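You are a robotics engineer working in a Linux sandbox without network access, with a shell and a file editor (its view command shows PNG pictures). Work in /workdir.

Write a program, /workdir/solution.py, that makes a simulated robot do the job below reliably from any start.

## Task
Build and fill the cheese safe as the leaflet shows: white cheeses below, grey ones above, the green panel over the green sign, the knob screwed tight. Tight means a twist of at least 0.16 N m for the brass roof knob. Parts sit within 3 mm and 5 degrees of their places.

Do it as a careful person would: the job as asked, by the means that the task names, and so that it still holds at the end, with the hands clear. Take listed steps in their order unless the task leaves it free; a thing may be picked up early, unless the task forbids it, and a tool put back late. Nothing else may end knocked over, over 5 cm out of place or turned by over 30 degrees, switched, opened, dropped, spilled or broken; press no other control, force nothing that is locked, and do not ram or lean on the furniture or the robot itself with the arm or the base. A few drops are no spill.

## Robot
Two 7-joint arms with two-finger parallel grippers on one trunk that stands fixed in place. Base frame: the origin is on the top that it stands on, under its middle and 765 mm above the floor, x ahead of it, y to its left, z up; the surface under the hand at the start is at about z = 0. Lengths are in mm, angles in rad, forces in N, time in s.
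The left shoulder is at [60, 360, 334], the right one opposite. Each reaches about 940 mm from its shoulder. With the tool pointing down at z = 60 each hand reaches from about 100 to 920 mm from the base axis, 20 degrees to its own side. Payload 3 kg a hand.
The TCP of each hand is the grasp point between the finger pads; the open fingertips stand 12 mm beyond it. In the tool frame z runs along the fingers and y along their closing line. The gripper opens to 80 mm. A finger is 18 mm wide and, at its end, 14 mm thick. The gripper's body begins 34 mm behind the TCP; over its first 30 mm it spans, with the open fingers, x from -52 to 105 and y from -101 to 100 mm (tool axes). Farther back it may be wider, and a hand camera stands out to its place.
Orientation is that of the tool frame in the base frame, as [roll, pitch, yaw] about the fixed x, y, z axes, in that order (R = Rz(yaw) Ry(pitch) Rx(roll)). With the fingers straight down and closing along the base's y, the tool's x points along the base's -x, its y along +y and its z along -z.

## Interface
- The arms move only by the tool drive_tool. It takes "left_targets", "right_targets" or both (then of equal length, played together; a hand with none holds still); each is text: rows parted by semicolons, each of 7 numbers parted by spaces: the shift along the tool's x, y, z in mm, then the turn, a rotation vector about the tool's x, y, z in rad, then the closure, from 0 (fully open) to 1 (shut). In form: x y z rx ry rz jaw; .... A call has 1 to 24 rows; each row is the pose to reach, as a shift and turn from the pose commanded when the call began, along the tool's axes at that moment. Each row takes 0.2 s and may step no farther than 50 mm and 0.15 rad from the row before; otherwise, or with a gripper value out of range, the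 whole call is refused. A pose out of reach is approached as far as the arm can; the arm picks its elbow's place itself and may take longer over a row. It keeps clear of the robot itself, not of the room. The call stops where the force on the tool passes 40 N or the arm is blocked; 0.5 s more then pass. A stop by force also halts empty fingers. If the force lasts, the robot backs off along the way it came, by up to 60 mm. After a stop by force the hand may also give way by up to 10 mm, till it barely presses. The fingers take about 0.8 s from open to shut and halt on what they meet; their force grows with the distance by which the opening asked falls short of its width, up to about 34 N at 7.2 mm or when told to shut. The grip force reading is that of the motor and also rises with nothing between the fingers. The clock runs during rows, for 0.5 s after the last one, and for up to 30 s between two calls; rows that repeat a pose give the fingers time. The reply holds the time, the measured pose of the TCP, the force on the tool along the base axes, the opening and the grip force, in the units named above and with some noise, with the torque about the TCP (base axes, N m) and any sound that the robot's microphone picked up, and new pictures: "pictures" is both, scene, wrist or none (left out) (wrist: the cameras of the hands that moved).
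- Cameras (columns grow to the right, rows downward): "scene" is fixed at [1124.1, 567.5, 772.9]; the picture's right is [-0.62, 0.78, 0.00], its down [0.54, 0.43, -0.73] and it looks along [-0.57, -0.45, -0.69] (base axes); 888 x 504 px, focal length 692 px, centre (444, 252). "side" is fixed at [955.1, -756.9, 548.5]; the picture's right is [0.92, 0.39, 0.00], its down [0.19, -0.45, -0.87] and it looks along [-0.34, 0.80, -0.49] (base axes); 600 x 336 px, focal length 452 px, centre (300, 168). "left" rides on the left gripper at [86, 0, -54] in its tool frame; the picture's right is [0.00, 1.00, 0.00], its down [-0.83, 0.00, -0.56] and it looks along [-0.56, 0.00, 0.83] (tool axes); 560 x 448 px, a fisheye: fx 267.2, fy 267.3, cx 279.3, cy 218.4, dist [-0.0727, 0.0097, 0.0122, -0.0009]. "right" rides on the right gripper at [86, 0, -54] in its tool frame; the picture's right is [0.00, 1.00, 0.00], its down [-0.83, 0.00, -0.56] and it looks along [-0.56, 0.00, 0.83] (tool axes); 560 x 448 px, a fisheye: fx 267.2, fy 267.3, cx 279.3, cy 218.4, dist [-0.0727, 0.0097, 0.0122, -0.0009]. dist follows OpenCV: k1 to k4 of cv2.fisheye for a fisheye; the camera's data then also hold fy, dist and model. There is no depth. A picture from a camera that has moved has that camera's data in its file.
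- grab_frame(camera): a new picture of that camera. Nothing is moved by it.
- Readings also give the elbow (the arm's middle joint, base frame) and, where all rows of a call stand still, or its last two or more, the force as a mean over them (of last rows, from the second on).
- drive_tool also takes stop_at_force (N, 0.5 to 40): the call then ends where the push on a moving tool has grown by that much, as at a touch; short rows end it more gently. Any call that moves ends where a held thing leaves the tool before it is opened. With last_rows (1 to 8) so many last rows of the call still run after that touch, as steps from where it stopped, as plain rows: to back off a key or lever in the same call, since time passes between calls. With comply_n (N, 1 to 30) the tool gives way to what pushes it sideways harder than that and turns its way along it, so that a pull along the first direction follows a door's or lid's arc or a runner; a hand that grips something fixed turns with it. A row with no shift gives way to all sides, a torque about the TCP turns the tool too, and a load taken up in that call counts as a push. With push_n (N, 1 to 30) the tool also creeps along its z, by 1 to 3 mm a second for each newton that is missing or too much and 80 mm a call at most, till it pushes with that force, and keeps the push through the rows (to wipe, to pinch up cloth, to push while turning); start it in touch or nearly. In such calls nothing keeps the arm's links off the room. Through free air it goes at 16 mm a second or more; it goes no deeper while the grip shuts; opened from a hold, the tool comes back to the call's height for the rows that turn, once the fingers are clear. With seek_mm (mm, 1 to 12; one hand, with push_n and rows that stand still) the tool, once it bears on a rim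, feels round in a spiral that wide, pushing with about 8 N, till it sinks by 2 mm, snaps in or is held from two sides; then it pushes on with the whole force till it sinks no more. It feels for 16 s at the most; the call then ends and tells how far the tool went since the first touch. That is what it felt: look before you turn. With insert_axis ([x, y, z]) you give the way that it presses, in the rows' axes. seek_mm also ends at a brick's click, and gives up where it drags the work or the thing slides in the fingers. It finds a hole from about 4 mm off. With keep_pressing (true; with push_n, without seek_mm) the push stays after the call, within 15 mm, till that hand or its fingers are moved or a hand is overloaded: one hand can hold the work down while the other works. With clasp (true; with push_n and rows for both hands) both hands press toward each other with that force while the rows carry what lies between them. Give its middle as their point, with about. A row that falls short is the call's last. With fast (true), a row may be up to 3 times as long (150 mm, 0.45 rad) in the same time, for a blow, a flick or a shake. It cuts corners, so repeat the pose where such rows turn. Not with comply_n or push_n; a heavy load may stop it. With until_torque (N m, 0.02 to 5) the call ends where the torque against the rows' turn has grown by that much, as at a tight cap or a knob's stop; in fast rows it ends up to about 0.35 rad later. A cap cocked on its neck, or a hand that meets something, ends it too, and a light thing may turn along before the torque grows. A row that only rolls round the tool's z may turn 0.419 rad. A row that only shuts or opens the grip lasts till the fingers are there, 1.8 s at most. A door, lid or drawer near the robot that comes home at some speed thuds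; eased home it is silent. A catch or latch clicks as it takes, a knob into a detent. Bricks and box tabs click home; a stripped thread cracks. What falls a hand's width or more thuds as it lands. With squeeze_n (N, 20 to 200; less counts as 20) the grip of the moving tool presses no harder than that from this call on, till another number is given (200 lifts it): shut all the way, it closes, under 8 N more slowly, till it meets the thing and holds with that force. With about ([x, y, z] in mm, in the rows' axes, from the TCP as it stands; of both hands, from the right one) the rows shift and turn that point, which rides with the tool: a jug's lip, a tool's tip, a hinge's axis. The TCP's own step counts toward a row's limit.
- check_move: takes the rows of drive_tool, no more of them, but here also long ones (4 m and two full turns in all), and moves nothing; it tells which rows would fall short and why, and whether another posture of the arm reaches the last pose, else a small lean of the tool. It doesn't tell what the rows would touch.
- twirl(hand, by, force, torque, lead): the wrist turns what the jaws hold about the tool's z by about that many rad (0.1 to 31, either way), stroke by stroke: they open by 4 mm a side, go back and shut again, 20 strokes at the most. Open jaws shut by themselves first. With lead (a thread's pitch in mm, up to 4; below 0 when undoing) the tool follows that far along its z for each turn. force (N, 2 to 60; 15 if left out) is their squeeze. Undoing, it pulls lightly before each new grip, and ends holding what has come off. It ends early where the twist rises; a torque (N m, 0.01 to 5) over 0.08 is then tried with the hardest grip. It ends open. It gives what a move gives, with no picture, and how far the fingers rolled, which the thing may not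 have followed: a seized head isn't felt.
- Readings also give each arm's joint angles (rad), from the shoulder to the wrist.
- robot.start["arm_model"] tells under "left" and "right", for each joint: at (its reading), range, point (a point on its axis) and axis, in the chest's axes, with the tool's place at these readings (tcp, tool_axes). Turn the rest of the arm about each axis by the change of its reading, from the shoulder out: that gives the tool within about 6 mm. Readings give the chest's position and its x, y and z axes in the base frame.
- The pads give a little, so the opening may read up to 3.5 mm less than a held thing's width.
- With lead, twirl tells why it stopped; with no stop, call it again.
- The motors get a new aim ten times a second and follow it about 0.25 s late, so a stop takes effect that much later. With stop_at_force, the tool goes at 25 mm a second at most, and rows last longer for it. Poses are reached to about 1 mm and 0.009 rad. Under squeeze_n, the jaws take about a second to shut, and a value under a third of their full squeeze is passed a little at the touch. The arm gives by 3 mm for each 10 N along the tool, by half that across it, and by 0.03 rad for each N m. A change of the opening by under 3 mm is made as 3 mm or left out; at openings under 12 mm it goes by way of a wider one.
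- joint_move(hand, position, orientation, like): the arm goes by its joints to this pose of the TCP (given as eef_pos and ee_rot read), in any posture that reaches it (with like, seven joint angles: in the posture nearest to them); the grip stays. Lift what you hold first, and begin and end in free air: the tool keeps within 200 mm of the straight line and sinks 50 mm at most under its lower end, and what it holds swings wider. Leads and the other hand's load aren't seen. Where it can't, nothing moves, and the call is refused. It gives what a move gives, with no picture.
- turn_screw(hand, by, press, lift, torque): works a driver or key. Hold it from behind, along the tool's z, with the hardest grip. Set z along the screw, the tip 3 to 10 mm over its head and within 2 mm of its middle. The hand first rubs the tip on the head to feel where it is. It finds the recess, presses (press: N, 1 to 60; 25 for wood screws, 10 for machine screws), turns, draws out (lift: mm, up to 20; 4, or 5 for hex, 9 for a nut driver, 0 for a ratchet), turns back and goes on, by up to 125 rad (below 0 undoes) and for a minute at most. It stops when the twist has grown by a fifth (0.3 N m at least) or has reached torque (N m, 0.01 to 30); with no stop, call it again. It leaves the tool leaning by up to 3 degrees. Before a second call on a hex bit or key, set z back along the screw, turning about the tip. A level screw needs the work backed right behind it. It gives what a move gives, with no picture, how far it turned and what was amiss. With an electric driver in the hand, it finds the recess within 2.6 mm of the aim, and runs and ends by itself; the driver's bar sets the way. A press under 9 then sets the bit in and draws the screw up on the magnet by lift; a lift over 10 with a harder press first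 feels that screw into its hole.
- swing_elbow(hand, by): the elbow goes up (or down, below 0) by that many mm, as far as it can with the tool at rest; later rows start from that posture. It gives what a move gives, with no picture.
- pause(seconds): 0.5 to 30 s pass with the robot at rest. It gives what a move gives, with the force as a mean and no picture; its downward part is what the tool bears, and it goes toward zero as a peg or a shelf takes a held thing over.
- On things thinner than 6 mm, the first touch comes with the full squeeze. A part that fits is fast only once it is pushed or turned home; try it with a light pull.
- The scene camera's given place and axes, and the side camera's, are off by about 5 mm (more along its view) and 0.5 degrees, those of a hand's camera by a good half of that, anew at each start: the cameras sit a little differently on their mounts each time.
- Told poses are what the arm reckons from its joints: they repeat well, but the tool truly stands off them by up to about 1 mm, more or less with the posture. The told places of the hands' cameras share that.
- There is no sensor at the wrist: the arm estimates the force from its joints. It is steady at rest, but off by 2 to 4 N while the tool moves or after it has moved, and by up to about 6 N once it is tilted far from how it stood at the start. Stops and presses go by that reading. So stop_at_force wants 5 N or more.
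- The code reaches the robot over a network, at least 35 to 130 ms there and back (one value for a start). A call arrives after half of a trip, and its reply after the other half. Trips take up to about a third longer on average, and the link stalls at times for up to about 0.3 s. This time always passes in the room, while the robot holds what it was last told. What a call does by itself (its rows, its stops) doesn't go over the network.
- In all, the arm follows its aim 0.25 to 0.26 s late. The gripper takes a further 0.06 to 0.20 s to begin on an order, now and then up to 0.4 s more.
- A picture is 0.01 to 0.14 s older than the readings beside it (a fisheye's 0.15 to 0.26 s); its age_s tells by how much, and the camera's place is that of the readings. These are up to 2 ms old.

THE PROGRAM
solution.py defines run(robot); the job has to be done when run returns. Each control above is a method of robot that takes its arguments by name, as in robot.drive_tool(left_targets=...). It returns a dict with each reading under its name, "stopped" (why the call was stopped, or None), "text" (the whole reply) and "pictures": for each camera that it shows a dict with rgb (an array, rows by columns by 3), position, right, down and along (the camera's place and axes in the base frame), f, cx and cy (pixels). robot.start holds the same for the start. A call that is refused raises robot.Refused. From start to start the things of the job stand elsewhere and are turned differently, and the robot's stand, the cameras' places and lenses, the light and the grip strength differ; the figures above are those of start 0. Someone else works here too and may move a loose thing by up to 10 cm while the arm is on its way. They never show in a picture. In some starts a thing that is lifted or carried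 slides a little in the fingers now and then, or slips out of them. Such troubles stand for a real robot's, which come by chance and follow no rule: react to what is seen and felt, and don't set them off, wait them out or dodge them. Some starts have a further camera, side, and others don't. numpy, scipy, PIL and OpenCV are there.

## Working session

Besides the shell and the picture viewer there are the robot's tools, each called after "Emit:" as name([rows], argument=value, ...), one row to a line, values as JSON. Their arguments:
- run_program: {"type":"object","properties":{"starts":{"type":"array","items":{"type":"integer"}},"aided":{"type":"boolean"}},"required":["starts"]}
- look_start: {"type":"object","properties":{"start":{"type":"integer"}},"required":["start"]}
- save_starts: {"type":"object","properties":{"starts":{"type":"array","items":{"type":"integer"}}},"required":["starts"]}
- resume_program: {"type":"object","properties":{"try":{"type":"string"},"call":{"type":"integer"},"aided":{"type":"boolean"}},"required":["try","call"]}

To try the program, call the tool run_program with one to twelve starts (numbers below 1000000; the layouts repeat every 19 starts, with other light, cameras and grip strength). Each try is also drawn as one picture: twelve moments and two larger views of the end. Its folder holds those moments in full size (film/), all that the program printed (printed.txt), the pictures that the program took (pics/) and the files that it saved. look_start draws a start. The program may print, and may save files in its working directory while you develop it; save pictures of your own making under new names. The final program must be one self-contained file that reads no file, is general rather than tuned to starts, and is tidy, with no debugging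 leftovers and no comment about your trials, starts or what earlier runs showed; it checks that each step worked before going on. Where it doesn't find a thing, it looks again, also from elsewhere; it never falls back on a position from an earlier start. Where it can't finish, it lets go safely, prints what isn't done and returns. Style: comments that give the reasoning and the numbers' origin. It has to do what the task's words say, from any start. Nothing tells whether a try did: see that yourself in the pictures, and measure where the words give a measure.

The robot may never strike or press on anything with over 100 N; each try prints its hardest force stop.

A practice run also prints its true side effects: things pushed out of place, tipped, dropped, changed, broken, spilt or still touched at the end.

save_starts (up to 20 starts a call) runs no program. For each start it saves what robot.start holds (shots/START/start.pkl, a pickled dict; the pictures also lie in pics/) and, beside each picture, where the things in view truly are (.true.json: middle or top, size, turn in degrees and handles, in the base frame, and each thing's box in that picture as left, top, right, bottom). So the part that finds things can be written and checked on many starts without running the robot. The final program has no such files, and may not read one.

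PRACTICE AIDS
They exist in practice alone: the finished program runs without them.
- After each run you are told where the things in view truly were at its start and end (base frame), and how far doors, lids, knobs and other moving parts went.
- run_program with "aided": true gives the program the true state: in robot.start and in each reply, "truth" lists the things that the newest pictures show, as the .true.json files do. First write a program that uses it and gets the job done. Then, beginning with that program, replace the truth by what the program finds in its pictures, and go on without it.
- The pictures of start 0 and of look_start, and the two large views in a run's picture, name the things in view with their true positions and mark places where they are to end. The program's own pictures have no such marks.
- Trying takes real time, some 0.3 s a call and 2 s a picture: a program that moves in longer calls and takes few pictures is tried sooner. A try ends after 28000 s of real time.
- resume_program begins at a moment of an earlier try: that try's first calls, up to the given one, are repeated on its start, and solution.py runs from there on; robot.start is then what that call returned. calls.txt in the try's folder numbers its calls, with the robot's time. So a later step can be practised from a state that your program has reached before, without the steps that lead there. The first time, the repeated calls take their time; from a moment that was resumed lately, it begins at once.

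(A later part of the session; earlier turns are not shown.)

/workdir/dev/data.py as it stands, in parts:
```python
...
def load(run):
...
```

Emit:
run_program(starts=[20,21,31,32,33,28])

```text
start 20: the program ran to its end; ended at 1140 s after 508 calls; force stops 0; side effects: none; picture: runs/021_start20/film.png
truly, at the start (base frame, mm): cheese safe base middle [492.0, 5.0, 14.0], turned 86.0 degrees; goat cheese dish middle [674.0, -198.0, 26.0], turned 89.0 degrees; cheese safe shelf middle [653.0, -337.0, 48.0], turned 89.0 degrees; white goat cheese middle [697.0, 249.0, 19.0], turned 92.0 degrees; white goat cheese middle [537.0, 244.0, 19.0], turned 92.0 degrees; ash goat cheese middle [617.0, 247.0, 19.0], turned 92.0 degrees; ash goat cheese middle [292.0, 391.0, 11.0], turned 98.0 degrees; grooved corner post middle [695.0, 309.0, 66.0], turned 92.0 degrees; grooved corner post middle [615.0, 307.0, 66.0], turned 92.0 degrees; grooved corner post middle [535.0, 304.0, 66.0], turned 92.0 degrees; grooved corner post middle [456.0, 302.0, 66.0], turned 92.0 degrees; plain gauze panel middle [452.0, 406.0, 55.0], turned 92.0 degrees; plain gauze panel middle [532.0, 408.0, 55.0], turned 92.0 degrees; plain gauze panel middle [692.0, 413.0, 55.0], turned 92.0 degrees; green gauze panel middle [612.0, 411.0, 55.0], turned 92.0 degrees; cheese safe roof middle [471.0, -344.0, 36.0], turned 76.0 degrees
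truly, at the end (base frame, mm): cheese safe base middle [492.0, 5.0, 14.0], turned 86.0 degrees; goat cheese dish middle [491.0, 5.0, 41.0], turned 85.0 degrees; cheese safe shelf middle [491.0, 5.0, 63.0], turned 86.0 degrees; white goat cheese middle [494.0, 34.0, 42.0], turned -108.0 degrees; white goat cheese middle [489.0, -25.0, 42.0], turned 87.0 degrees; ash goat cheese middle [489.0, -23.0, 85.0], turned 91.0 degrees; ash goat cheese middle [493.0, 36.0, 85.0], turned -26.0 degrees; grooved corner post middle [427.0, 80.0, 66.0], turned 86.0 degrees; grooved corner post middle [567.0, 69.0, 66.0], turned 85.0 degrees; grooved corner post middle [556.0, -71.0, 66.0], turned 85.0 degrees; grooved corner post middle [416.0, -60.0, 66.0], turned 86.0 degrees; plain gauze panel middle [452.0, 406.0, 55.0], turned 92.0 degrees; plain gauze panel middle [532.0, 408.0, 55.0], turned 92.0 degrees; plain gauze panel middle [584.0, -151.0, 28.0], turned -143.0 degrees; green gauze panel middle [612.0, 411.0, 55.0], turned 92.0 degrees; cheese safe roof middle [471.0, -344.0, 36.0], turned 76.0 degrees
: the left arm did not arrive (out of reach); looking again.
=== take_stock call 463 t 1026 real 1328
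      elbow 0.41 -> 0.24 in 1.3 s [ 0.4 -0.5 -0.5] [0. 0. 0.] aim [ 0.9  0.6 -0.4] [-0.2  0.1  0.1] None [-0.4 -0.5 -0.5  2.5 -0.2  1.1 -0.7]
=== advance plain panel call 475 t 1052 real 1361
  aside plain panel [ 630. -180.    8.] yaw 90.0 tilt 0.0
  held 0.70 [0.2 2.2 0. ] [0.7 0.  0.1] free 0.73 [ 0.2  8.2 -1.6] [5.1 0.  0.1]
plain panel: the left arm did not arrive (out of reach); looking again.
=== take_stock call 480 t 1071 real 1387
      elbow 0.41 -> 0.27 in 1.1 s [-0.1 -0.5  0.3] [ 0.1  0.  -0. ] aim [-2.7  0.9  1.7] [0.1 0.1 0.2] None [ 0.2  0.6  0.4  1.3 -0.   1.6  0.6]
=== advance plain panel call 492 t 1098 real 1423
  aside plain panel [ 650. -180.    8.] yaw 90.0 tilt 0.0
  held 0.71 [-0.1  2.2  0. ] [ 0.9  0.  -0. ] free 0.76 [-0.1  9.6  2.1] [ 6.6  0.  -0. ]
plain panel: the left arm did not arrive (out of reach); looking again.
  aside plain panel [ 630. -180.    8.] yaw -150.0 tilt 0.0
      elbow 0.47 -> 0.42 in 1.2 s [-0.7 -0.4 -0.3] [ 0.2 -0.2  0.3] aim [-0.  -0.5 -0.1] [ 0.3 -0.2 -0. ] None [ 1.   1.1 -0.4  1.1  0.   0.9  1.3]
  held 0.66 [ 0.6  0.2 -0. ] [-0.1 -0.1  0.1] free 0.71 [-6.2 -3.7 -5.5] [-2.5  4.1  0.1]
      stop: stopped in row 3 (left hand): the force on the tool changed by as much as was asked; the commanded pose now lies on the row's line, as far along as th short [-0.4  1.5 26.8] [0.1 0.4 0.1] F [ 0.7 -0.1  2.7] T [-0.01, -0.03, 0.03] 
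While clearing up: the left arm did not arrive (out of reach).
      elbow 0.36 -> 0.13 in 1.4 s [-0.1 -0.2 -0.1] [0. 0. 0.] aim [-0.1 -0.2 -0.1] [0. 0. 0.] None [ 0.1 -0.5 -0.3  2.6 -0.1  1.  -0.1]
                                                                                                                                                                                                                                                                                                            
done 10/16 real 1471 ['the plain panel does not go in@299', 'the plain panel does not go in@364', 'the left arm did not arrive (out of reach)@380', 'the left arm did not arrive (out of reach)@397', 'the left arm did not arrive (out of reach)@412', 'the left arm did not arrive (out of reach)@430', 'the left arm did not arrive (out of reach)@447', 'the left arm did not arrive (out of reach)@463', 'the left arm did not arrive (out of reach)@480', 'the left arm did not arrive (out of reach)@497']

start 21: the program ran to its end; ended at 1174 s after 468 calls; force stops 0; side effects: none; picture: runs/021_start21/film.png
truly, at the start (base frame, mm): cheese safe base middle [517.0, 66.0, 14.0], turned 95.0 degrees; goat cheese dish middle [674.0, -198.0, 26.0], turned 89.0 degrees; cheese safe shelf middle [653.0, -337.0, 48.0], turned 89.0 degrees; white goat cheese middle [684.0, 245.0, 19.0], turned 89.0 degrees; white goat cheese middle [524.0, 248.0, 19.0], turned 89.0 degrees; ash goat cheese middle [604.0, 246.0, 19.0], turned 89.0 degrees; ash goat cheese middle [354.0, 313.0, 11.0], turned -162.0 degrees; grooved corner post middle [685.0, 304.0, 66.0], turned 89.0 degrees; grooved corner post middle [605.0, 306.0, 66.0], turned 89.0 degrees; grooved corner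 post middle [525.0, 308.0, 66.0], turned 89.0 degrees; grooved corner post middle [445.0, 310.0, 66.0], turned 89.0 degrees; plain gauze panel middle [447.0, 413.0, 55.0], turned 89.0 degrees; plain gauze panel middle [527.0, 412.0, 55.0], turned 89.0 degrees; plain gauze panel middle [687.0, 408.0, 55.0], turned 89.0 degrees; green gauze panel middle [607.0, 410.0, 55.0], turned 89.0 degrees; cheese safe roof middle [436.0, -278.0, 36.0], turned 84.0 degrees
truly, at the end (base frame, mm): cheese safe base middle [517.0, 67.0, 14.0], turned 96.0 degrees; goat cheese dish middle [516.0, 67.0, 41.0], turned 96.0 degrees; cheese safe shelf middle [517.0, 66.0, 63.0], turned 96.0 degrees; white goat cheese middle [520.0, 38.0, 42.0], turned 65.0 degrees; white goat cheese middle [514.0, 97.0, 42.0], turned -56.0 degrees; ash goat cheese middle [521.0, 36.0, 85.0], turned 96.0 degrees; ash goat cheese middle [513.0, 96.0, 85.0], turned 118.0 degrees; grooved corner post middle [454.0, -10.0, 66.0], turned 5.0 degrees; grooved corner post middle [580.0, 143.0, 66.0], turned 95.0 degrees; grooved corner post middle [441.0, 129.0, 66.0], turned 95.0 degrees; grooved corner post middle [594.0, 4.0, 66.0], turned 95.0 degrees; plain gauze panel middle [524.0, -3.0, 75.0], turned 5.0 degrees; plain gauze panel middle [447.0, 60.0, 75.0], turned 95.0 degrees; plain gauze panel middle [511.0, 137.0, 75.0], turned 5.0 degrees; green gauze panel middle [587.0, 74.0, 75.0], turned -85.0 degrees; cheese safe roof middle [518.0, 67.0, 144.0], turned 5.0 degrees
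ce roof call 417 t 898 real 1041
  held 0.70 [ 0.  0. -0.] [ 0.1  0.  -0.1] free 0.71 [ 0.   0.  -0.1] [ 0.1 -0.  -0.1]
  safe 0.72 [-0.5  0.7  0.7] [0.  0.  0.1]
  settled [-0.2  0.   7.6] [-0.2  0.2  0.2]
      stop: stopped in row 6 (left hand): the force on the tool changed by as much as was asked; the commanded pose now lies on the row's line, as far along as th short [ 0.5 -0.3  3.4] [-0.1  0.1  0.2] F [-1.  -0.1 -1.9] T [0.17, -0.04, -0.07] 
  down: h -0.6 [-1.  -0.1 -1.9]
  safe 0.00 [ 0.   0.  -0.7] [ 0. -0. -0.]
roof: the safe is not where it was; looking again.
=== take_stock call 428 t 925 real 1074
=== advance roof call 444 t 959 real 1101
=== advance knob call 444 t 959 real 1101
plan knob for seat right [ 565.5 -355.     8. ] yaw -5.5 tilt 0.0 hand 1. ] yaw 39.5 tilt 0.0 open 46 cost 0.7
  look 0.79 [ 0.5  0.2 -0. ] [-0.   0.  -0.1]
  look 0.77 [ 0.3 -0.1  0. ] [-0.   0.   0.1]
  between 0.67 [0.4 0.4 0. ] [ 0.1  0.2 -0. ]
  grip 28.9 43.7 [-1.3 -0.8  1.8]
  held 0.68 [0.4 0.3 0. ] [0.2 0.4 0. ] SLID 0.80 [-0.6 -0.6  1.3] [ 0.6  0.  -0.1]
  held 0.66 [-0.1 -0.1 -0. ] [ 0.   0.1 -0.1] free 0.67 [-0.1  0.1 -0.2] [-0.1  0.1 -0.1]
  safe 0.80 [ 0.1 -0.7 -0.1] [-0.1  0.2  0.1]
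  held 0.62 [ 0.2  0.2 -0. ] [ 0.1 -0.3 -0.1] free 0.63 [ 0.2  0.5 -0.4] [ 0.  -0.3 -0.1]
  safe 0.80 [ 0.   0.5 -0.2] [ 0.1 -0.   0. ]
  settled [ 0.  -0.2 16.2] [ 0.  -0.1  0.2]
      stop: stopped in row 2 (right hand): the force on the tool changed by as much as was asked; the commanded pose now lies on the row's line, as far along as t short [0.4 0.6 6.6] [ 0.  -0.1  0.2] F [-1.8 -0.8  0. ] T [0.03, -0.02, 0.12] 
  down: h 8.0 [-1.8 -0.8  0. ]
  twirl 14.992 None [517.7  65.9 185.4] [-3.3  0.  -1.1] 45.1
  twirl 14.992 None [517.6  66.7 183.3] [-1.4  1.3 -0.6] 45.1
  twirl 7.418 the twist at the wrist rose to the torque asked for [517.3  66.6 182.1] [-1.6  0.2 -2.6] 45.4
  safe 0.79 [-0.2 -0.1  0.1] [-0.  -0.  -1.2]
  check 0.77 free 0.77 [-0.2  0.9 -0. ] [-0.3  0.3  0.6]
                                                                                                                                                                                                                                                                                                            
done 16/16 real 1394 ['the grey cheese slipped out of the fingers@122', 'the green panel slipped out of the fingers@355', 'there is no free way for the right hand@404', 'the safe is not where it was@428']

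start 31: the program ran to its end; ended at 436 s after 208 calls; force stops 0; side effects: garde panel on the floor; picture: runs/021_start31/film.png
truly, at the start (base frame, mm): cheese safe base middle [506.0, 34.0, 14.0], turned 75.0 degrees; goat cheese dish middle [685.0, -214.0, 26.0], turned 173.0 degrees; cheese safe shelf middle [653.0, -337.0, 48.0], turned 89.0 degrees; white goat cheese middle [684.0, 245.0, 19.0], turned 89.0 degrees; white goat cheese middle [524.0, 248.0, 19.0], turned 89.0 degrees; ash goat cheese middle [604.0, 246.0, 19.0], turned 89.0 degrees; ash goat cheese middle [490.0, 418.0, 19.0], turned 87.0 degrees; grooved corner post middle [685.0, 304.0, 66.0], turned 89.0 degrees; grooved corner post middle [605.0, 306.0, 66.0], turned 89.0 degrees; grooved corner post middle [525.0, 308.0, 66.0], turned 89.0 degrees; grooved corner post middle [445.0, 310.0, 66.0], turned 89.0 degrees; plain gauze panel middle [447.0, 413.0, 55.0], turned 89.0 degrees; plain gauze panel middle [527.0, 412.0, 55.0], turned 89.0 degrees; plain gauze panel middle [687.0, 408.0, 55.0], turned 89.0 degrees; green gauze panel middle [607.0, 410.0, 55.0], turned 89.0 degrees; cheese safe roof middle [411.0, -320.0, 34.0], turned 143.0 degrees
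truly, at the end (base frame, mm): cheese safe base middle [506.0, 34.0, 14.0], turned 75.0 degrees; goat cheese dish middle [506.0, 34.0, 41.0], turned -105.0 degrees; cheese safe shelf middle [506.0, 35.0, 63.0], turned 76.0 degrees; white goat cheese middle [498.0, 6.0, 42.0], turned 44.0 degrees; white goat cheese middle [514.0, 63.0, 42.0], turned -91.0 degrees; ash goat cheese middle [497.0, 5.0, 85.0], turned 75.0 degrees; ash goat cheese middle [490.0, 418.0, 19.0], turned 87.0 degrees; grooved corner post middle [685.0, 304.0, 66.0], turned 89.0 degrees; grooved corner post middle [605.0, 306.0, 66.0], turned 89.0 degrees; grooved corner post middle [525.0, 308.0, 66.0], turned 89.0 degrees; grooved corner post middle [445.0, 310.0, 66.0], turned 89.0 degrees; plain gauze panel middle [445.0, 607.0, -762.0], turned -170.0 degrees; plain gauze panel middle [527.0, 412.0, 55.0], turned 89.0 degrees; plain gauze panel middle [687.0, 408.0, 55.0], turned 89.0 degrees; green gauze panel middle [607.0, 410.0, 55.0], turned 89.0 degrees; cheese safe roof middle [411.0, -320.0, 34.0], turned 143.0 degrees
l 384
grey cheese: there is no free spot for the plain panel; looking again.
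=== take_stock call 148 t 316 real 384
=== advance grey cheese call 156 t 331 real 405
grey cheese: there is no free spot for the plain panel; looking again.
=== take_stock call 156 t 331 real 406
   gone: post [687.2 309.5   9.7] yaw -20.1 tilt 3.8
   tried [0.6]
=== advance grey cheese call 162 t 342 real 423
grey cheese: there is no free spot for the plain panel; looking again.
=== take_stock call 162 t 342 real 424
   gone: green panel [614.4 405.4   9.9] yaw 94.8 tilt 2.8
   tried [0.   0.32 0.54]
   found panel [ 566.9 -394.5    3.2] yaw 178.9 tilt 8.8 0.97
=== advance grey cheese call 170 t 356 real 445
grey cheese: there is no free spot for the plain panel; looking again.
=== take_stock call 170 t 356 real 445
=== advance grey cheese call 178 t 373 real 468
grey cheese: there is no free spot for the plain panel; looking again.
=== take_stock call 178 t 373 real 468
=== advance grey cheese call 184 t 384 real 485
grey cheese: there is no free spot for the plain panel; looking again.
=== take_stock call 184 t 384 real 485
   gone: green panel [ 558.6 -392.1    5. ] yaw 179.2 tilt 28.4
   tried [0.   0.27 0.56]
=== advance grey cheese call 192 t 399 real 506
grey cheese: there is no free spot for the plain panel; looking again.
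=== take_stock call 192 t 399 real 506
=== advance grey cheese call 200 t 412 real 526
grey cheese: there is no free spot for the plain panel; looking again.
While clearing up: there is no free spot for the plain panel.
      elbow 0.31 -> 0.26 in 1.0 s [1.  0.8 0.2] [0. 0. 0.] aim [-1.1  1.   0.6] [-0.2 -0.3 -0.1] None [ 0.3 -0.6 -0.5  2.7 -0.3  1.   0.1]
                                                                                                                                                                                                                                                                                                            
done 5/16 real 549 ['there is no free spot for the plain panel@132', 'there is no free spot for the plain panel@140', 'there is no free spot for the plain panel@148', 'there is no free spot for the plain panel@156', 'there is no free spot for the plain panel@162', 'there is no free spot for the plain panel@170', 'there is no free spot for the plain panel@178', 'there is no free spot for the plain panel@184', 'there is no free spot for the plain panel@192', 'there is no free spot for the plain panel@200']

start 32: the program ran to its end; ended at 975 s after 389 calls; force stops 0; side effects: none; picture: runs/021_start32/film.png
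truly, at the start (base frame, mm): cheese safe base middle [587.0, 67.0, 14.0], turned 75.0 degrees; goat cheese dish middle [674.0, -198.0, 26.0], turned 89.0 degrees; cheese safe shelf middle [653.0, -337.0, 48.0], turned 89.0 degrees; white goat cheese middle [684.0, 245.0, 19.0], turned 89.0 degrees; white goat cheese middle [511.0, 250.0, 19.0], turned 143.0 degrees; ash goat cheese middle [604.0, 246.0, 19.0], turned 89.0 degrees; ash goat cheese middle [333.0, 313.0, 11.0], turned 33.0 degrees; grooved corner post middle [685.0, 304.0, 66.0], turned 89.0 degrees; grooved corner post middle [605.0, 306.0, 66.0], turned 89.0 degrees; grooved corner post middle [525.0, 308.0, 66.0], turned 89.0 degrees; grooved corner post middle [445.0, 310.0, 66.0], turned 89.0 degrees; plain gauze panel middle [447.0, 413.0, 55.0], turned 89.0 degrees; plain gauze panel middle [527.0, 412.0, 55.0], turned 89.0 degrees; plain gauze panel middle [687.0, 408.0, 55.0], turned 89.0 degrees; green gauze panel middle [607.0, 410.0, 55.0], turned 89.0 degrees; cheese safe roof middle [428.0, -306.0, 36.0], turned -102.0 degrees
truly, at the end (base frame, mm): cheese safe base middle [587.0, 67.0, 14.0], turned 75.0 degrees; goat cheese dish middle [586.0, 68.0, 41.0], turned 75.0 degrees; cheese safe shelf middle [586.0, 68.0, 63.0], turned 75.0 degrees; white goat cheese middle [578.0, 39.0, 42.0], turned 44.0 degrees; white goat cheese middle [594.0, 96.0, 42.0], turned -52.0 degrees; ash goat cheese middle [594.0, 98.0, 85.0], turned -46.0 degrees; ash goat cheese middle [580.0, 40.0, 85.0], turned -73.0 degrees; grooved corner post middle [536.0, 152.0, 66.0], turned 76.0 degrees; grooved corner post middle [672.0, 117.0, 66.0], turned 75.0 degrees; grooved corner post middle [636.0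, -18.0, 66.0], turned 76.0 degrees; grooved corner post middle [501.0, 17.0, 66.0], turned 75.0 degrees; plain gauze panel middle [568.0, -1.0, 75.0], turned -15.0 degrees; plain gauze panel middle [518.0, 85.0, 75.0], turned 76.0 degrees; plain gauze panel middle [604.0, 135.0, 75.0], turned -14.0 degrees; green gauze panel middle [654.0, 49.0, 75.0], turned 76.0 degrees; cheese safe roof middle [585.0, 66.0, 144.0], turned -104.0 degrees
 -0.2  0. ] [-0.6  0.1  0. ]
  grip 33.8 20.6 [-1.3 -0.5  1.4]
  held 0.74 [-1.  -0.1  0.1] [-0.6  0.2 -0.1] free 0.81 [-0.9 -0.1  0.5] [-0.2  0.1 -0.1]
  held 0.70 [0.  0.  0.1] [ 0.2 -0.1 -0. ] SLID 0.82 [0.  0.  0.6] [ 0.5 -0.1 -0. ]
  safe 0.80 [ 0.8 -0.3  0.2] [-0.4 -0.1  0.1]
  settled [-0.1 -0.2  7.2] [ 0.   0.4 -0.2]
      stop: stopped in row 7 (right hand): the force on the tool changed by as much as was asked; the commanded pose now lies on the row's line, as far along as t short [ 0.9 -0.6  1.9] [-0.   0.  -0.1] F [-0.6 -0.5  0.8] T [-0.07, -0.21, 0.13] 
  down: h -0.6 [-0.6 -0.5  0.8]
  safe 0.00 [ 0.   0.  -0.5] [ 0.1 -0.   0. ]
roof: the safe is not where it was; looking again.
=== take_stock call 348 t 738 real 905
      elbow 0.44 -> 0.31 in 1.1 s [0.  0.  0.2] [0. 0. 0.] aim [-0.5 -0.3  0. ] [-0.2  0.5 -0. ] None [ 0.5  0.7 -0.4  1.2  0.2  1.6 -0.4]
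      elbow 0.31 -> 0.24 in 1.1 s [0.6 0.1 0.5] [0. 0. 0.] aim [-0.2  0.6  2.2] [-0.4  0.5  0. ] None [ 0.3 -0.5 -0.4  2.6 -0.3  1.   0.1]
=== advance roof call 364 t 765 real 929
=== advance knob call 364 t 765 real 929
plan knob for seat right [ 585.9 -163.9    8. ] yaw 20.8 tilt 0.0 hand 1. ] yaw 65.8 tilt 0.0 open 46 cost 0.1
  look 0.77 [ 0.3  0.2 -0. ] [-0.   0.   0.1]
  look 0.72 [0.1 0.5 0. ] [-0.   0.   0.2]
  between 0.62 [0.2 0.5 0. ] [-0.5  0.1  0.3]
  grip 29.1 20.9 [0.3 0.4 0.6]
  held 0.66 [-0.3  0.7  0. ] [-0.7  0.1  0.1] free 0.72 [-0.8 -0.3  1.4] [-0.  -0.2 -0.1]
  held 0.64 [-0.2 -0.2  0. ] [-0.3  0.2  0.4] free 0.70 [-0.4 -1.2  1.2] [0.2 0.1 0.2]
  safe 0.79 [ 1.3  1.3 -0.1] [-0.  -0.  -0.2]
  held 0.63 [-0.1  0.   0. ] [0.  0.1 0.1] free 0.70 [-0.3 -1.1  1.3] [ 0.7 -0.2 -0.4]
  safe 0.80 [-0.1 -0.1  0.1] [0.  0.  0.1]
  settled [ 0.   0.  15.3] [-0.   0.7  0.1]
  down: h 6.1 [-1.4 -0.2  5.8]
  twirl 14.992 None [586.3  67.8 187.5] [-0.5 -1.1  0.7] 45.2
  twirl 14.992 None [585.1  66.  186.7] [ 0.3 -0.1  1.9] 45.2
  twirl 7.732 the twist at the wrist rose to the torque asked for [584.9  65.9 187.2] [-0.4 -0.9 -1.1] 45.2
  safe 0.83 [-1.1 -1.7 -0.3] [-0.1 -0.   0.2]
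  check 0.74 free 0.75 [-0.7  0.9  0.1] [-0.1  0.4  0. ]
                                                                                                                                                                                                                                                                                                            
done 16/16 real 1227 ['the safe is not where it was@348']

start 33: the program ran to its end; ended at 1179 s after 473 calls; force stops 0; side effects: none; picture: runs/021_start33/film.png
truly, at the start (base frame, mm): cheese safe base middle [502.0, -43.0, 14.0], turned 103.0 degrees; goat cheese dish middle [574.0, -248.0, 26.0], turned 89.0 degrees; cheese safe shelf middle [553.0, -387.0, 48.0], turned 89.0 degrees; white goat cheese middle [614.0, 194.0, 19.0], turned 59.0 degrees; white goat cheese middle [436.0, 191.0, 19.0], turned -81.0 degrees; ash goat cheese middle [629.0, 392.0, 19.0], turned 176.0 degrees; ash goat cheese middle [327.0, 159.0, 17.0], turned -87.0 degrees; grooved corner post middle [585.0, 254.0, 66.0], turned 89.0 degrees; grooved corner post middle [505.0, 256.0, 66.0], turned 89.0 degrees; grooved corner post middle [425.0, 258.0, 66.0], turned 89.0 degrees; grooved corner post middle [345.0, 260.0, 66.0], turned 89.0 degrees; plain gauze panel middle [347.0, 363.0, 55.0], turned 89.0 degrees; plain gauze panel middle [427.0, 362.0, 55.0], turned 89.0 degrees; plain gauze panel middle [587.0, 358.0, 55.0], turned 89.0 degrees; green gauze panel middle [507.0, 360.0, 55.0], turned 89.0 degrees; cheese safe roof middle [308.0, -389.0, 34.0], turned 5.0 degrees
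truly, at the end (base frame, mm): cheese safe base middle [502.0, -43.0, 14.0], turned 103.0 degrees; goat cheese dish middle [502.0, -43.0, 41.0], turned 102.0 degrees; cheese safe shelf middle [502.0, -43.0, 63.0], turned 102.0 degrees; white goat cheese middle [509.0, -72.0, 42.0], turned 56.0 degrees; white goat cheese middle [495.0, -14.0, 42.0], turned -54.0 degrees; ash goat cheese middle [495.0, -13.0, 85.0], turned 114.0 degrees; ash goat cheese middle [509.0, -72.0, 85.0], turned -45.0 degrees; grooved corner post middle [555.0, 41.0, 66.0], turned 102.0 degrees; grooved corner post middle [585.0, -96.0, 66.0], turned 102.0 degrees; grooved corner post middle [418.0, 10.0, 66.0], turned 103.0 degrees; grooved corner post middle [449.0, -127.0, 66.0], turned 12.0 degrees; plain gauze panel middle [517.0, -112.0, 75.0], turned 13.0 degrees; plain gauze panel middle [433.0, -58.0, 75.0], turned 102.0 degrees; plain gauze panel middle [487.0, 26.0, 75.0], turned 13.0 degrees; green gauze panel middle [570.0, -28.0, 75.0], turned 103.0 degrees; cheese safe roof middle [502.0, -43.0, 144.0], turned -78.0 degrees
 [0.1 0.2 0.1] free 0.75 [-0.1  0.   0.1] [0.1 0.3 0.1]
  safe 0.76 [-0.  -0.4  0.5] [ 0.  -0.1 -0.1]
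  settled [-0.2  0.2  7.2] [0.  0.4 0.4]
      stop: stopped in row 7 (left hand): the force on the tool changed by as much as was asked; the commanded pose now lies on the row's line, as far along as th short [-0.5  0.7  2.8] [-0.   0.2  0.4] F [-0.7  0.1  1.3] T [0.01, -0.07, 0.12] 
  down: h -0.7 [-0.7  0.1  1.3]
  safe 0.00 [ 0.   0.  -0.5] [-0.   0.1  0. ]
roof: the safe is not where it was; looking again.
=== take_stock call 430 t 933 real 1107
=== advance roof call 448 t 968 real 1136
=== advance knob call 448 t 968 real 1136
plan knob for seat right [ 493.9 -222.8    8. ] yaw 10.9 tilt 0.0 hand . ] yaw 100.9 tilt 0.0 open 46 cost 3.3
  look 0.69 [-0.1  0.1 -0. ] [ 0.   0.  -0.6]
  look 0.75 [-0.2  0.3  0. ] [-0.   0.  -0.2]
  between 0.64 [-0.4  0.   0. ] [-0.8 -0.1  0.7]
  grip 28.9 26.1 [0.3 0.5 1.4]
  held 0.72 [-1.3  0.   0. ] [-0.6 -0.1  0.2] free 0.79 [-1.  -1.2  1.6] [ 0.6  0.1 -0.1]
  held 0.63 [ 0.1 -0.  -0. ] [-0.  -0.3  0.2] free 0.63 [ 0.4 -1.2  1.6] [ 1.3  0.  -0. ]
  safe 0.83 [ 0.3 -0.4 -0.2] [0.1 0.  0.1]
  held 0.57 [-0.1  0.1 -0. ] [ 0.1  0.1 -0. ] free 0.65 [ 0.3 -1.2  1.8] [ 1.6  0.5 -0.3]
  safe 0.81 [-0.1  0.3 -0.1] [0.  0.  0.1]
  settled [-0.1  0.1 15.6] [-0.   0.1 -0.4]
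      stop: stopped in row 2 (right hand): the force on the tool changed by as much as was asked; the commanded pose now lies on the row's line, as far along as t short [0.9 0.4 2.9] [-0.1  0.1 -0.4] F [-0.5  1.4  1.4] T [-0.12, -0.13, 0.26] 
  down: h 6.6 [-0.5  1.4  1.4]
  twirl 14.992 None [502.  -44.  186.3] [ 1.   0.8 -0.9] 45.2
  twirl 14.992 None [502.5 -44.9 185.6] [1.  0.3 1. ] 45.2
  twirl 7.575 the twist at the wrist rose to the torque asked for [502.4 -44.9 184.4] [0.8 0.5 1. ] 45.6
  safe 0.79 [-0.4 -0.1  0.3] [-0.1  0.  -1.1]
  check 0.71 free 0.72 [-0.2  0.5  0.4] [-0.6 -0.1 -0.9]
                                                                                                                                                                                                                                                                                                            
done 16/16 real 1424 ['the grey cheese is not where it was@114', 'a plain panel nearby is not where it was@151', 'there is no free way for the left hand@332', 'no roof can be reached@380', 'there is no free way for the right hand@407', 'the safe is not where it was@430']

start 28: the program ran to its end; ended at 1267 s after 603 calls; force stops 0; side effects: none; picture: runs/021_start28/film.png
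truly, at the start (base frame, mm): cheese safe base middle [517.0, -12.0, 14.0], turned 87.0 degrees; goat cheese dish middle [624.0, -198.0, 26.0], turned 89.0 degrees; cheese safe shelf middle [603.0, -337.0, 48.0], turned 89.0 degrees; white goat cheese middle [612.0, 241.0, 19.0], turned 82.0 degrees; white goat cheese middle [474.0, 248.0, 19.0], turned 89.0 degrees; ash goat cheese middle [554.0, 246.0, 19.0], turned 89.0 degrees; ash goat cheese middle [353.0, 207.0, 17.0], turned 153.0 degrees; grooved corner post middle [635.0, 304.0, 66.0], turned 89.0 degrees; grooved corner post middle [555.0, 306.0, 66.0], turned 89.0 degrees; grooved corner post middle [475.0, 308.0, 66.0], turned 89.0 degrees; grooved corner post middle [395.0, 310.0, 66.0], turned 89.0 degrees; plain gauze panel middle [397.0, 413.0, 55.0], turned 89.0 degrees; plain gauze panel middle [477.0, 412.0, 55.0], turned 89.0 degrees; plain gauze panel middle [637.0, 408.0, 55.0], turned 89.0 degrees; green gauze panel middle [557.0, 410.0, 55.0], turned 89.0 degrees; cheese safe roof middle [337.0, -330.0, 33.0], turned -156.0 degrees
truly, at the end (base frame, mm): cheese safe base middle [517.0, -12.0, 14.0], turned 87.0 degrees; goat cheese dish middle [517.0, -12.0, 41.0], turned 87.0 degrees; cheese safe shelf middle [517.0, -12.0, 63.0], turned 88.0 degrees; white goat cheese middle [515.0, -42.0, 42.0], turned -38.0 degrees; white goat cheese middle [519.0, 18.0, 42.0], turned -94.0 degrees; ash goat cheese middle [518.0, 19.0, 85.0], turned -40.0 degrees; ash goat cheese middle [517.0, -41.0, 85.0], turned 180.0 degrees; grooved corner post middle [584.0, -85.0, 66.0], turned 87.0 degrees; grooved corner post middle [590.0, 55.0, 66.0], turned 87.0 degrees; grooved corner post middle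 [450.0, 61.0, 66.0], turned 87.0 degrees; grooved corner post middle [442.0, -79.0, 66.0], turned 87.0 degrees; plain gauze panel middle [497.0, -48.0, 98.0], turned 88.0 degrees; plain gauze panel middle [521.0, 58.0, 75.0], turned -3.0 degrees; plain gauze panel middle [446.0, -9.0, 75.0], turned -93.0 degrees; green gauze panel middle [557.0, 410.0, 55.0], turned 89.0 degrees; cheese safe roof middle [337.0, -330.0, 33.0], turned -156.0 degrees
    elbow 0.31 -> 0.22 in 1.1 s [ 0.1  0.  -0.1] [-0.   0.1 -0. ] aim [ 1.2 -0.8 -2.6] [-0.  -0.2  0.4] None [-0.5 -0.5 -0.4  2.5 -0.2  1.1 -0.8]
plain panel: the left arm did not arrive (out of reach); looking again.
=== take_stock call 551 t 1163 real 1391
=== advance plain panel call 562 t 1190 real 1423
  aside plain panel [ 550. -300.    8.] yaw 150.0 tilt 0.0
plain panel: the left arm did not arrive (out of reach); looking again.
=== take_stock call 566 t 1206 real 1443
=== advance plain panel call 577 t 1232 real 1475
  aside plain panel [ 550. -300.    8.] yaw 180.0 tilt 0.0
plain panel: the left arm did not arrive (out of reach); looking again.
=== take_stock call 580 t 1245 real 1490
plain panel: row 1 steps farther than a row can; nothing moved; looking again.
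=== take_stock call 583 t 1247 real 1492
plain panel: row 1 steps farther than a row can; nothing moved; looking again.
=== take_stock call 586 t 1249 real 1495
plain panel: row 1 steps farther than a row can; nothing moved; looking again.
=== take_stock call 589 t 1251 real 1497
plain panel: row 1 steps farther than a row can; nothing moved; looking again.
=== take_stock call 592 t 1253 real 1499
plain panel: row 1 steps farther than a row can; nothing moved; looking again.
  aside plain panel [ 590. -280.    8.] yaw 150.0 tilt 0.0
      stop: stopped in row 13 (left hand): the force on the tool changed by as much as was asked; the commanded pose now lies on the row's line, as far along as t short [ 0.  -0.1 52.4] [0. 0. 0.] F [-1.  -1.2  3.2] T [0.11, 0.01, 0.03] 
While clearing up: the left arm did not arrive (out of reach).
While clearing up: row 1 steps farther than a row can; nothing moved.
                                                                                                                                                                                                                                                                                                            
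done 12/16 real 1514 ['the white cheese slipped out of the fingers@64', 'the grey cheese slipped out of the fingers@160', 'the grey cheese slipped out of the fingers@188', 'the plain panel is not where it was@311', 'the plain panel does not go in@421', 'the plain panel is not in the hand as it was@521', 'the plain panel is not in the hand as it was@537', 'the left arm did not arrive (out of reach)@551', 'the left arm did not arrive (out of reach)@566', 'the left arm did not arrive (out of reach)@580']
```

```bash
cd /workdir; cat > dev/lg.sh <<'EOF'
#!/bin/bash
# lg.sh run from_call to_call
awk -v a=$2 -v b=$3 '/^===/{for(i=1;i<=NF;i++) if($i=="call") c=$(i+1)} c>=a && c<=b' /workdir/runs/$1/printed.txt | grep -v "^      elbow" | sed 's/stopped in row \([0-9]*\) ([a-z]* hand): the force on the tool changed by as much as was asked.*short/touch r\1 short/; s/  */ /g; s/\[ /[/g; s/ \]/]/g' | cut -c1-${4:-170}
EOF
chmod +x dev/lg.sh; dev/lg.sh 021_start20 225 300 | head -70
```

```text
=== advance plain panel call 239 t 507 real 629
plan plain panel for seat left [691.7 413.3 8.] yaw 91.7 tilt 0.0 hand .5] yaw -88.3 tilt 0.0 open 22 cost 0.4
 look 0.81 [0.5 -0.1 0.] [0. -0. 0.2]
 look 0.76 [-0.1 0. 0.] [0. -0. 0.1]
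 between 0.85 [0.3 0. -0.] [0.2 -0.2 0.]
 grip 5.3 30.8 [0.3 0.7 0.3]
 held 0.67 [2.5 0.3 0.] [0.3 -0.4 1.] free 0.73 [3.1 -9.9 5.3] [-7.2 -1.1 0.7]
 held 0.51 [0.1 -0.6 -0.] [-0.5 -0. -0.4] SLID 0.60 [-7.6 -0.1 4.3] [-0.2 6.1 -0.5]
 safe 0.71 [0.5 0.2 -0.] [0.3 -0.1 0.2]
 held 0.61 [3.1 -0.4 0.] [-0.2 -1.6 -0.2] free 0.62 [0.2 -0.1 0.7] [-0. -0. -0.]
 safe 0.72 [-0.3 0. -0.] [0. 0.1 0.1]
 settled [-0.5 0.6 96.6] [0.2 -0. -0.]
 down: h 93.6 [-0.7 0.4 4.6]
 held 0.61 [-0.5 0.2 -0.] [0.2 0.2 0.2] free 0.67 [-6.6 0.3 5.7] [0.8 7.3 0.7]
 safe 0.69 [-0.2 -0.1 0.2] [-0. 0.2 -0.3]
 settled [0.1 0.4 96.3] [0. -0.3 -0.1]
 stop: touch r3 short [0.2 -0.1 83.5] [-0. -0.3 -0.1] F [1.7 0.8 0.4] T [0.02, 0.0, 0.05] 
 down: h 88.0 [1.7 0.8 0.4]
 held 0.55 [4.9 -0.7 0.1] [-0.4 -1.9 0.3] free 0.57 [0.1 -0.4 6.4] [0.3 0.8 0.7]
 safe 0.70 [0.3 0.1 -0.1] [-0. -0.2 0.1]
 settled [0.3 0.3 96.5] [0.1 0. 0.1]
 stop: touch r4 short [-0.5 0.3 80.2] [0.1 -0.4 0.1] F [0.6 -0.1 0.7] T [-0.01, -0.13, 0.09] 
 down: h 83.0 [0.6 -0.1 0.7]
 held 0.47 [1.5 -0.1 -0.] [0.1 -1.4 0.3] SLID 0.65 [7.3 -0.7 9.] [0.6 -3.9 1.]
 safe 0.71 [-0.5 0.1 -0.1] [0. 0. 0.]
 settled [-0.9 0.2 97.2] [0.2 0.5 -0.1]
 stop: touch r4 short [-0.5 0.3 81.3] [0.3 -0. 0.] F [-0.5 1.3 0.6] T [-0.2, -0.14, -0.04] 
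 down: h 85.6 [-0.5 1.3 0.6]
 held 0.67 [2.6 -0.1 -0.] [-0.2 -0.9 -0.3] free 0.67 [7.4 -0.5 1.3] [-0.5 -4.6 -0.3]
 safe 0.69 [0.4 -0. -0.] [0. -0. 0.1]
 settled [0.3 -1.2 96.9] [-0.1 0.5 -0.3]
 stop: touch r5 short [1. -0.5 79.6] [-0.2 0.3 -0.3] F [-0.6 0.7 -0.6] T [-0.08, -0.29, 0.04] 
 down: h 82.9 [-0.6 0.7 -0.6]
 held 0.69 [2.6 0.2 -0.] [-0.3 -0.6 -0.8] free 0.73 [12.1 -0.8 -8.7] [-1.1 -8.6 -0.7]
 safe 0.69 [-0. -0.1 0.3] [0.1 -0. 0.]
 settled [0.4 1. 96.5] [-0.3 0.3 0.2]
 stop: touch r7 short [-0.4 0.2 71.6] [-0.1 0.1 0.2] F [0.1 0.4 1.1] T [0.02, -0.22, 0.05] 
 down: h 74.4 [0.1 0.4 1.1]
 held 0.67 [2.8 -0.5 0.] [-0.3 -0.9 -0.1] free 0.69 [12.5 -1.3 1.6] [-0.9 -8.9 -0.1]
 safe 0.68 [-0.3 -0.4 -0.5] [-0.4 -0.1 0.3]
plain panel: the plain panel does not go in; looking again.
=== take_stock call 299 t 620 real 776
```

```bash
cd /workdir; dev/lg.sh 021_start28 363 440 | head -60; grep -h "grip" runs/021_start*/printed.txt | awk '{printf "%s/%s ", $2,$3} END{print ""}'
```

```text
=== take_stock call 421 t 889 real 1046
=== advance plain panel call 432 t 912 real 1072
 held 0.69 [-0.2 0.9 -0.] [0.5 0.1 -0.] SLID 0.78 [-0.5 -9.6 2.6] [-5.9 0.4 0.1]
 safe 0.65 [-0.6 0.3 0.1] [0.2 0.1 0.]
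 held 0.81 [-0. 0. -0.] [0. -0. -0.1] free 0.81 [0. -0.2 0.6] [-0.1 -0. -0.]
 safe 0.61 [0.1 -0. 0.1] [0.1 0. -0.]
 settled [0. 0.1 96.9] [0.3 0. 0.2]
 stop: touch r6 short [0.7 -4.2 72.2] [0.1 -0. 0.2] F [-0.9 -2.5 1.3] T [0.14, -0.1, -0.01] 
 down: h 76.0 [-0.9 -2.5 1.3]
 held 0.45 [0.4 1.7 0.] [1.2 0.1 -0.2] SLID 0.63 [-0.2 13.5 8.8] [9.4 0.2 0.5]
 safe 0.63 [0.3 -0.2 -0.2] [-0.4 -0. -0.3]
 settled [0.5 -0.1 96.4] [0.1 -0.3 -0.1]
 stop: touch r5 short [-0.1 -0.6 78.7] [0.2 -0.3 -0.1] F [-0.2 -1.6 0.] T [-0.01, -0.08, -0.06] 
 down: h 84.2 [-0.2 -1.6 0.]
 held 0.36 [-0.6 5.1 0.1] [2.2 0.3 -0.3] SLID 0.58 [1.9 19.4 1.4] [13. -1.4 -0.2]
 safe 0.65 [-0.8 0.9 0.2] [0.2 0. 0.1]
 settled [0.4 1.2 96.6] [-0.1 -0. 0.3]
 down: h 93.2 [-2. -2.4 5.8]
 held 0.61 [-0. 3.9 0.1] [2.2 0. -0.] SLID 0.75 [0.4 10.2 -3.6] [7.2 -0.3 -0.]
 safe 0.61 [0.2 -0.6 0.] [-0. 0.1 -0.2]
 settled [0. -0.5 96.7] [-0.2 -0. 0.1]
 stop: touch r7 short [0.5 0.4 4.9] [-0.2 -0. 0.1] F [-1.3 -0.8 2.6] T [0.0, -0.05, 0.14] 
 down: h 0.6 [-1.3 -0.8 2.6]
 safe 0.63 [0.6 -0.3 -0.2] [0. -0. 0.2]
 check 0.80 free 0.91 [3.5 3.3 4.] [1.4 -2.3 -0.1]
12.0/30.7 38.4/17.3 38.6/17.9 12.0/31.5 38.4/17.6 38.4/16.9 22.1/31.5 22.1/31.2 22.1/30.7 22.1/30.5 5.3/30.8 11.9/44.2 38.6/21.0 38.3/16.8 11.9/44.5 38.3/21.4 38.6/20.7 21.9/43.9 38.3/20.6 21.9/43.9 21.9/43.6 21.9/44.1 21.9/43.8 5.1/44.5 5.1/44.2 5.1/43.7 5.1/44.0 5.1/44.4 33.8/44.1 28.9/43.7 11.9/28.5 38.1/18.7 38.5/17.6 38.1/19.6 11.9/29.1 38.5/18.6 38.1/17.8 38.5/19.2 38.1/18.6 22.0/28.5 22.0/29.3 22.0/28.5 22.0/29.2 5.2/29.4 5.2/29.4 5.6/28.7 12.1/28.1 38.5/17.9 38.3/18.0 12.1/28.3 38.5/16.7 5.4/28.5 12.0/21.3 38.4/20.7 38.4/21.5 12.0/21.1 38.4/20.8 22.0/20.7 38.4/20.8 22.0/20.5 22.0/20.6 22.0/21.1 22.0/20.5 5.5/20.8 5.5/21.5 5.5/20.8 5.5/20.7 33.8/20.6 29.1/20.9 11.9/25.7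 38.8/17.4 38.4/17.5 11.9/25.5 38.4/17.8 38.4/17.3 22.1/26.1 22.1/26.3 22.1/25.9 22.1/26.3 5.4/26.0 5.4/25.9 5.4/25.5 5.4/26.0 33.7/26.2 28.9/26.1 
```

```bash
cd /workdir; for s in 20 21 28 31 32 33; do echo "-- $s"; awk '/^=== advance/{st=$3" "$4" "$5" "$6} /SLID/{sub(/.*held/,""); split($0,a,"SLID"); printf "%s: %s ->%s\n", st, substr(a[1],1,5), a[2]} /slipped|not where|not between|no free|reached/{print "   !! " $0}' runs/021_start$s/printed.txt | grep -v "^done\|!! done" | sed 's/  */ /g' | cut -c1-110 | awk '!/panel call (2[3-9]|[3-5])[0-9]+:/ || n++<3' | head -16; done
```

```text
-- 20
grey cheese call 111: 0.59 -> 0.71 [ 0.4 -2.3 -2. ] [-7.4 -1.5 0.1]
plain panel call 239: 0.51 -> 0.60 [-7.6 -0.1 4.3] [-0.2 6.1 -0.5]
plain panel call 239: 0.47 -> 0.65 [ 7.3 -0.7 9. ] [ 0.6 -3.9 1. ]
-- 21
 !! grey cheese: the grey cheese slipped out of the fingers; looking again.
plain panel call 294: 0.62 -> 0.86 [ 0.8 -9.7 3.4] [-6.7 -0.6 -0. ]
plain panel call 324: 0.71 -> 0.89 [ 0.2 0.1 -4.2] [-0. 0. -0.]
 !! green panel: the green panel slipped out of the fingers; looking again.
green panel call 373: 0.47 -> 0.79 [ 1.4 1.6 -14.1] [ 0.1 -0.8 -0.2]
roof call 393 t: 0.64 -> 0.79 [-0.5 0.3 0.8] [ 0.1 -0.1 0. ]
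 !! roof: there is no free way for the right hand; looking again.
 !! roof: the safe is not where it was; looking again.
knob call 444 t: 0.68 -> 0.80 [-0.6 -0.6 1.3] [ 0.6 0. -0.1]
-- 28
 !! white cheese: the white cheese slipped out of the fingers; looking again.
 !! grey cheese: the grey cheese slipped out of the fingers; looking again.
grey cheese call 179: 0.40 -> 0.51 [ 1.4 -0.9 -2.9] [-2.9 -2.4 -0.1]
 !! grey cheese: the grey cheese slipped out of the fingers; looking again.
 !! plain panel: the plain panel is not where it was; looking again.
plain panel call 327: 0.65 -> 0.80 [-1.8 -0.5 -4.3] [-0.3 1. 0. ]
plain panel call 349: 0.68 -> 0.89 [-0. 0.3 -4.8] [ 0.3 0. -0.1]
plain panel call 349: 0.43 -> 0.75 [ -0.7 -12. -4.1] [-8.4 0.3 -0. ]
-- 31
white cheese call 69: 0.75 -> 0.83 [-0.9 -1.9 -1.8] [-6.6 2.1 -0. ]
grey cheese call 105: 0.45 -> 0.59 [-0.1 -0.9 -2.4] [-1.8 0.8 -0.1]
grey cheese call 123: 0.73 -> 0.84 [0.2 1. 3.5] [-0.2 -0.1 -0.5]
 !! grey cheese: there is no free spot for the plain panel; looking again.
 !! grey cheese: there is no free spot for the plain panel; looking again.
 !! grey cheese: there is no free spot for the plain panel; looking again.
 !! grey cheese: there is no free spot for the plain panel; looking again.
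 !! grey cheese: there is no free spot for the plain panel; looking again.
 !! grey cheese: there is no free spot for the plain panel; looking again.
 !! grey cheese: there is no free spot for the plain panel; looking again.
 !! grey cheese: there is no free spot for the plain panel; looking again.
 !! grey cheese: there is no free spot for the plain panel; looking again.
 !! grey cheese: there is no free spot for the plain panel; looking again.
 !! While clearing up: there is no free spot for the plain panel.
-- 32
grey cheese call 106: 0.64 -> 0.80 [ 0. -2.1 -1.5] [-7. 0.7 -0.1]
roof call 329 t: 0.70 -> 0.82 [0. 0. 0.6] [ 0.5 -0.1 -0. ]
 !! roof: the safe is not where it was; looking again.
-- 33
 !! grey cheese: the grey cheese is not where it was; looking again.
 !! grey cheese: a plain panel nearby is not where it was; looking again.
grey cheese call 169: 0.67 -> 0.81 [ 0.2 0.1 -1.6] [-0.5 1.4 -0. ]
 !! plain panel: there is no free way for the left hand; looking again.
 !! roof: no roof can be reached; looking again.
 !! roof: there is no free way for the right hand; looking again.
 !! roof: the safe is not where it was; looking again.
```

```bash
cd /workdir; python - <<'EOF'
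import pickle,glob,numpy as np
np.set_printoptions(precision=2,suppress=True)
for f in sorted(glob.glob('shots/*/start.pkl'))[:8]+sorted(glob.glob('runs/021*/shots.pkl')):
    s=pickle.load(open(f,'rb')); s=s.get('start',s); p=s['pictures']['scene']
    print(f.split('/')[1],np.array(p['position']),np.array(p['along']),round(p['f']),p['rgb'].shape,list(s['pictures']),[k for k in p if k not in('rgb','position','right','down','along','f','cx','cy')])
EOF
```

```text
0 [1124.1  567.5  772.9] [-0.57 -0.45 -0.69] 692 (504, 888, 3) ['scene', 'right', 'left', 'side'] ['age_s']
1 [1068.2 -652.   770.1] [-0.41  0.65 -0.64] 593 (504, 888, 3) ['scene', 'right', 'left', 'side'] ['age_s']
10 [1022.7  715.3  724.2] [-0.47 -0.61 -0.64] 645 (504, 888, 3) ['scene', 'right', 'left', 'side'] ['age_s']
11 [1022.4  693.4  762.5] [-0.46 -0.57 -0.68] 672 (504, 888, 3) ['scene', 'right', 'left', 'side'] ['age_s']
12 [1088.4  485.   853.4] [-0.51 -0.39 -0.77] 690 (504, 888, 3) ['scene', 'right', 'left', 'side'] ['age_s']
13 [1088.   674.9  673.1] [-0.55 -0.57 -0.61] 692 (504, 888, 3) ['scene', 'right', 'left', 'side'] ['age_s']
15 [1068.4 -593.8 1244.7] [-0.3   0.48 -0.82] 659 (504, 888, 3) ['scene', 'right', 'left', 'side'] ['age_s']
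16 [1012.2 -578.7  809.8] [-0.37  0.59 -0.72] 493 (504, 888, 3) ['scene', 'right', 'left', 'side'] ['age_s']
021_start20 [1013.8  628.1  857.8] [-0.43 -0.49 -0.75] 636 (504, 888, 3) ['scene', 'right', 'left', 'side'] ['age_s']
021_start21 [1170.6  606.9  688.7] [-0.62 -0.51 -0.6 ] 692 (504, 888, 3) ['scene', 'right', 'left', 'side'] ['age_s']
021_start28 [1029.4  568.   769.3] [-0.53 -0.46 -0.71] 690 (504, 888, 3) ['scene', 'right', 'left', 'side'] ['age_s']
021_start31 [1196.3  606.1 1179.6] [-0.45 -0.38 -0.81] 692 (504, 888, 3) ['scene', 'right', 'left', 'side'] ['age_s']
021_start32 [998.8 603.4 818.8] [-0.44 -0.48 -0.76] 638 (504, 888, 3) ['scene', 'right', 'left', 'side'] ['age_s']
021_start33 [1063.5 -518.8  810.8] [-0.54  0.49 -0.69] 611 (504, 888, 3) ['scene', 'right', 'left', 'side'] ['age_s']
```

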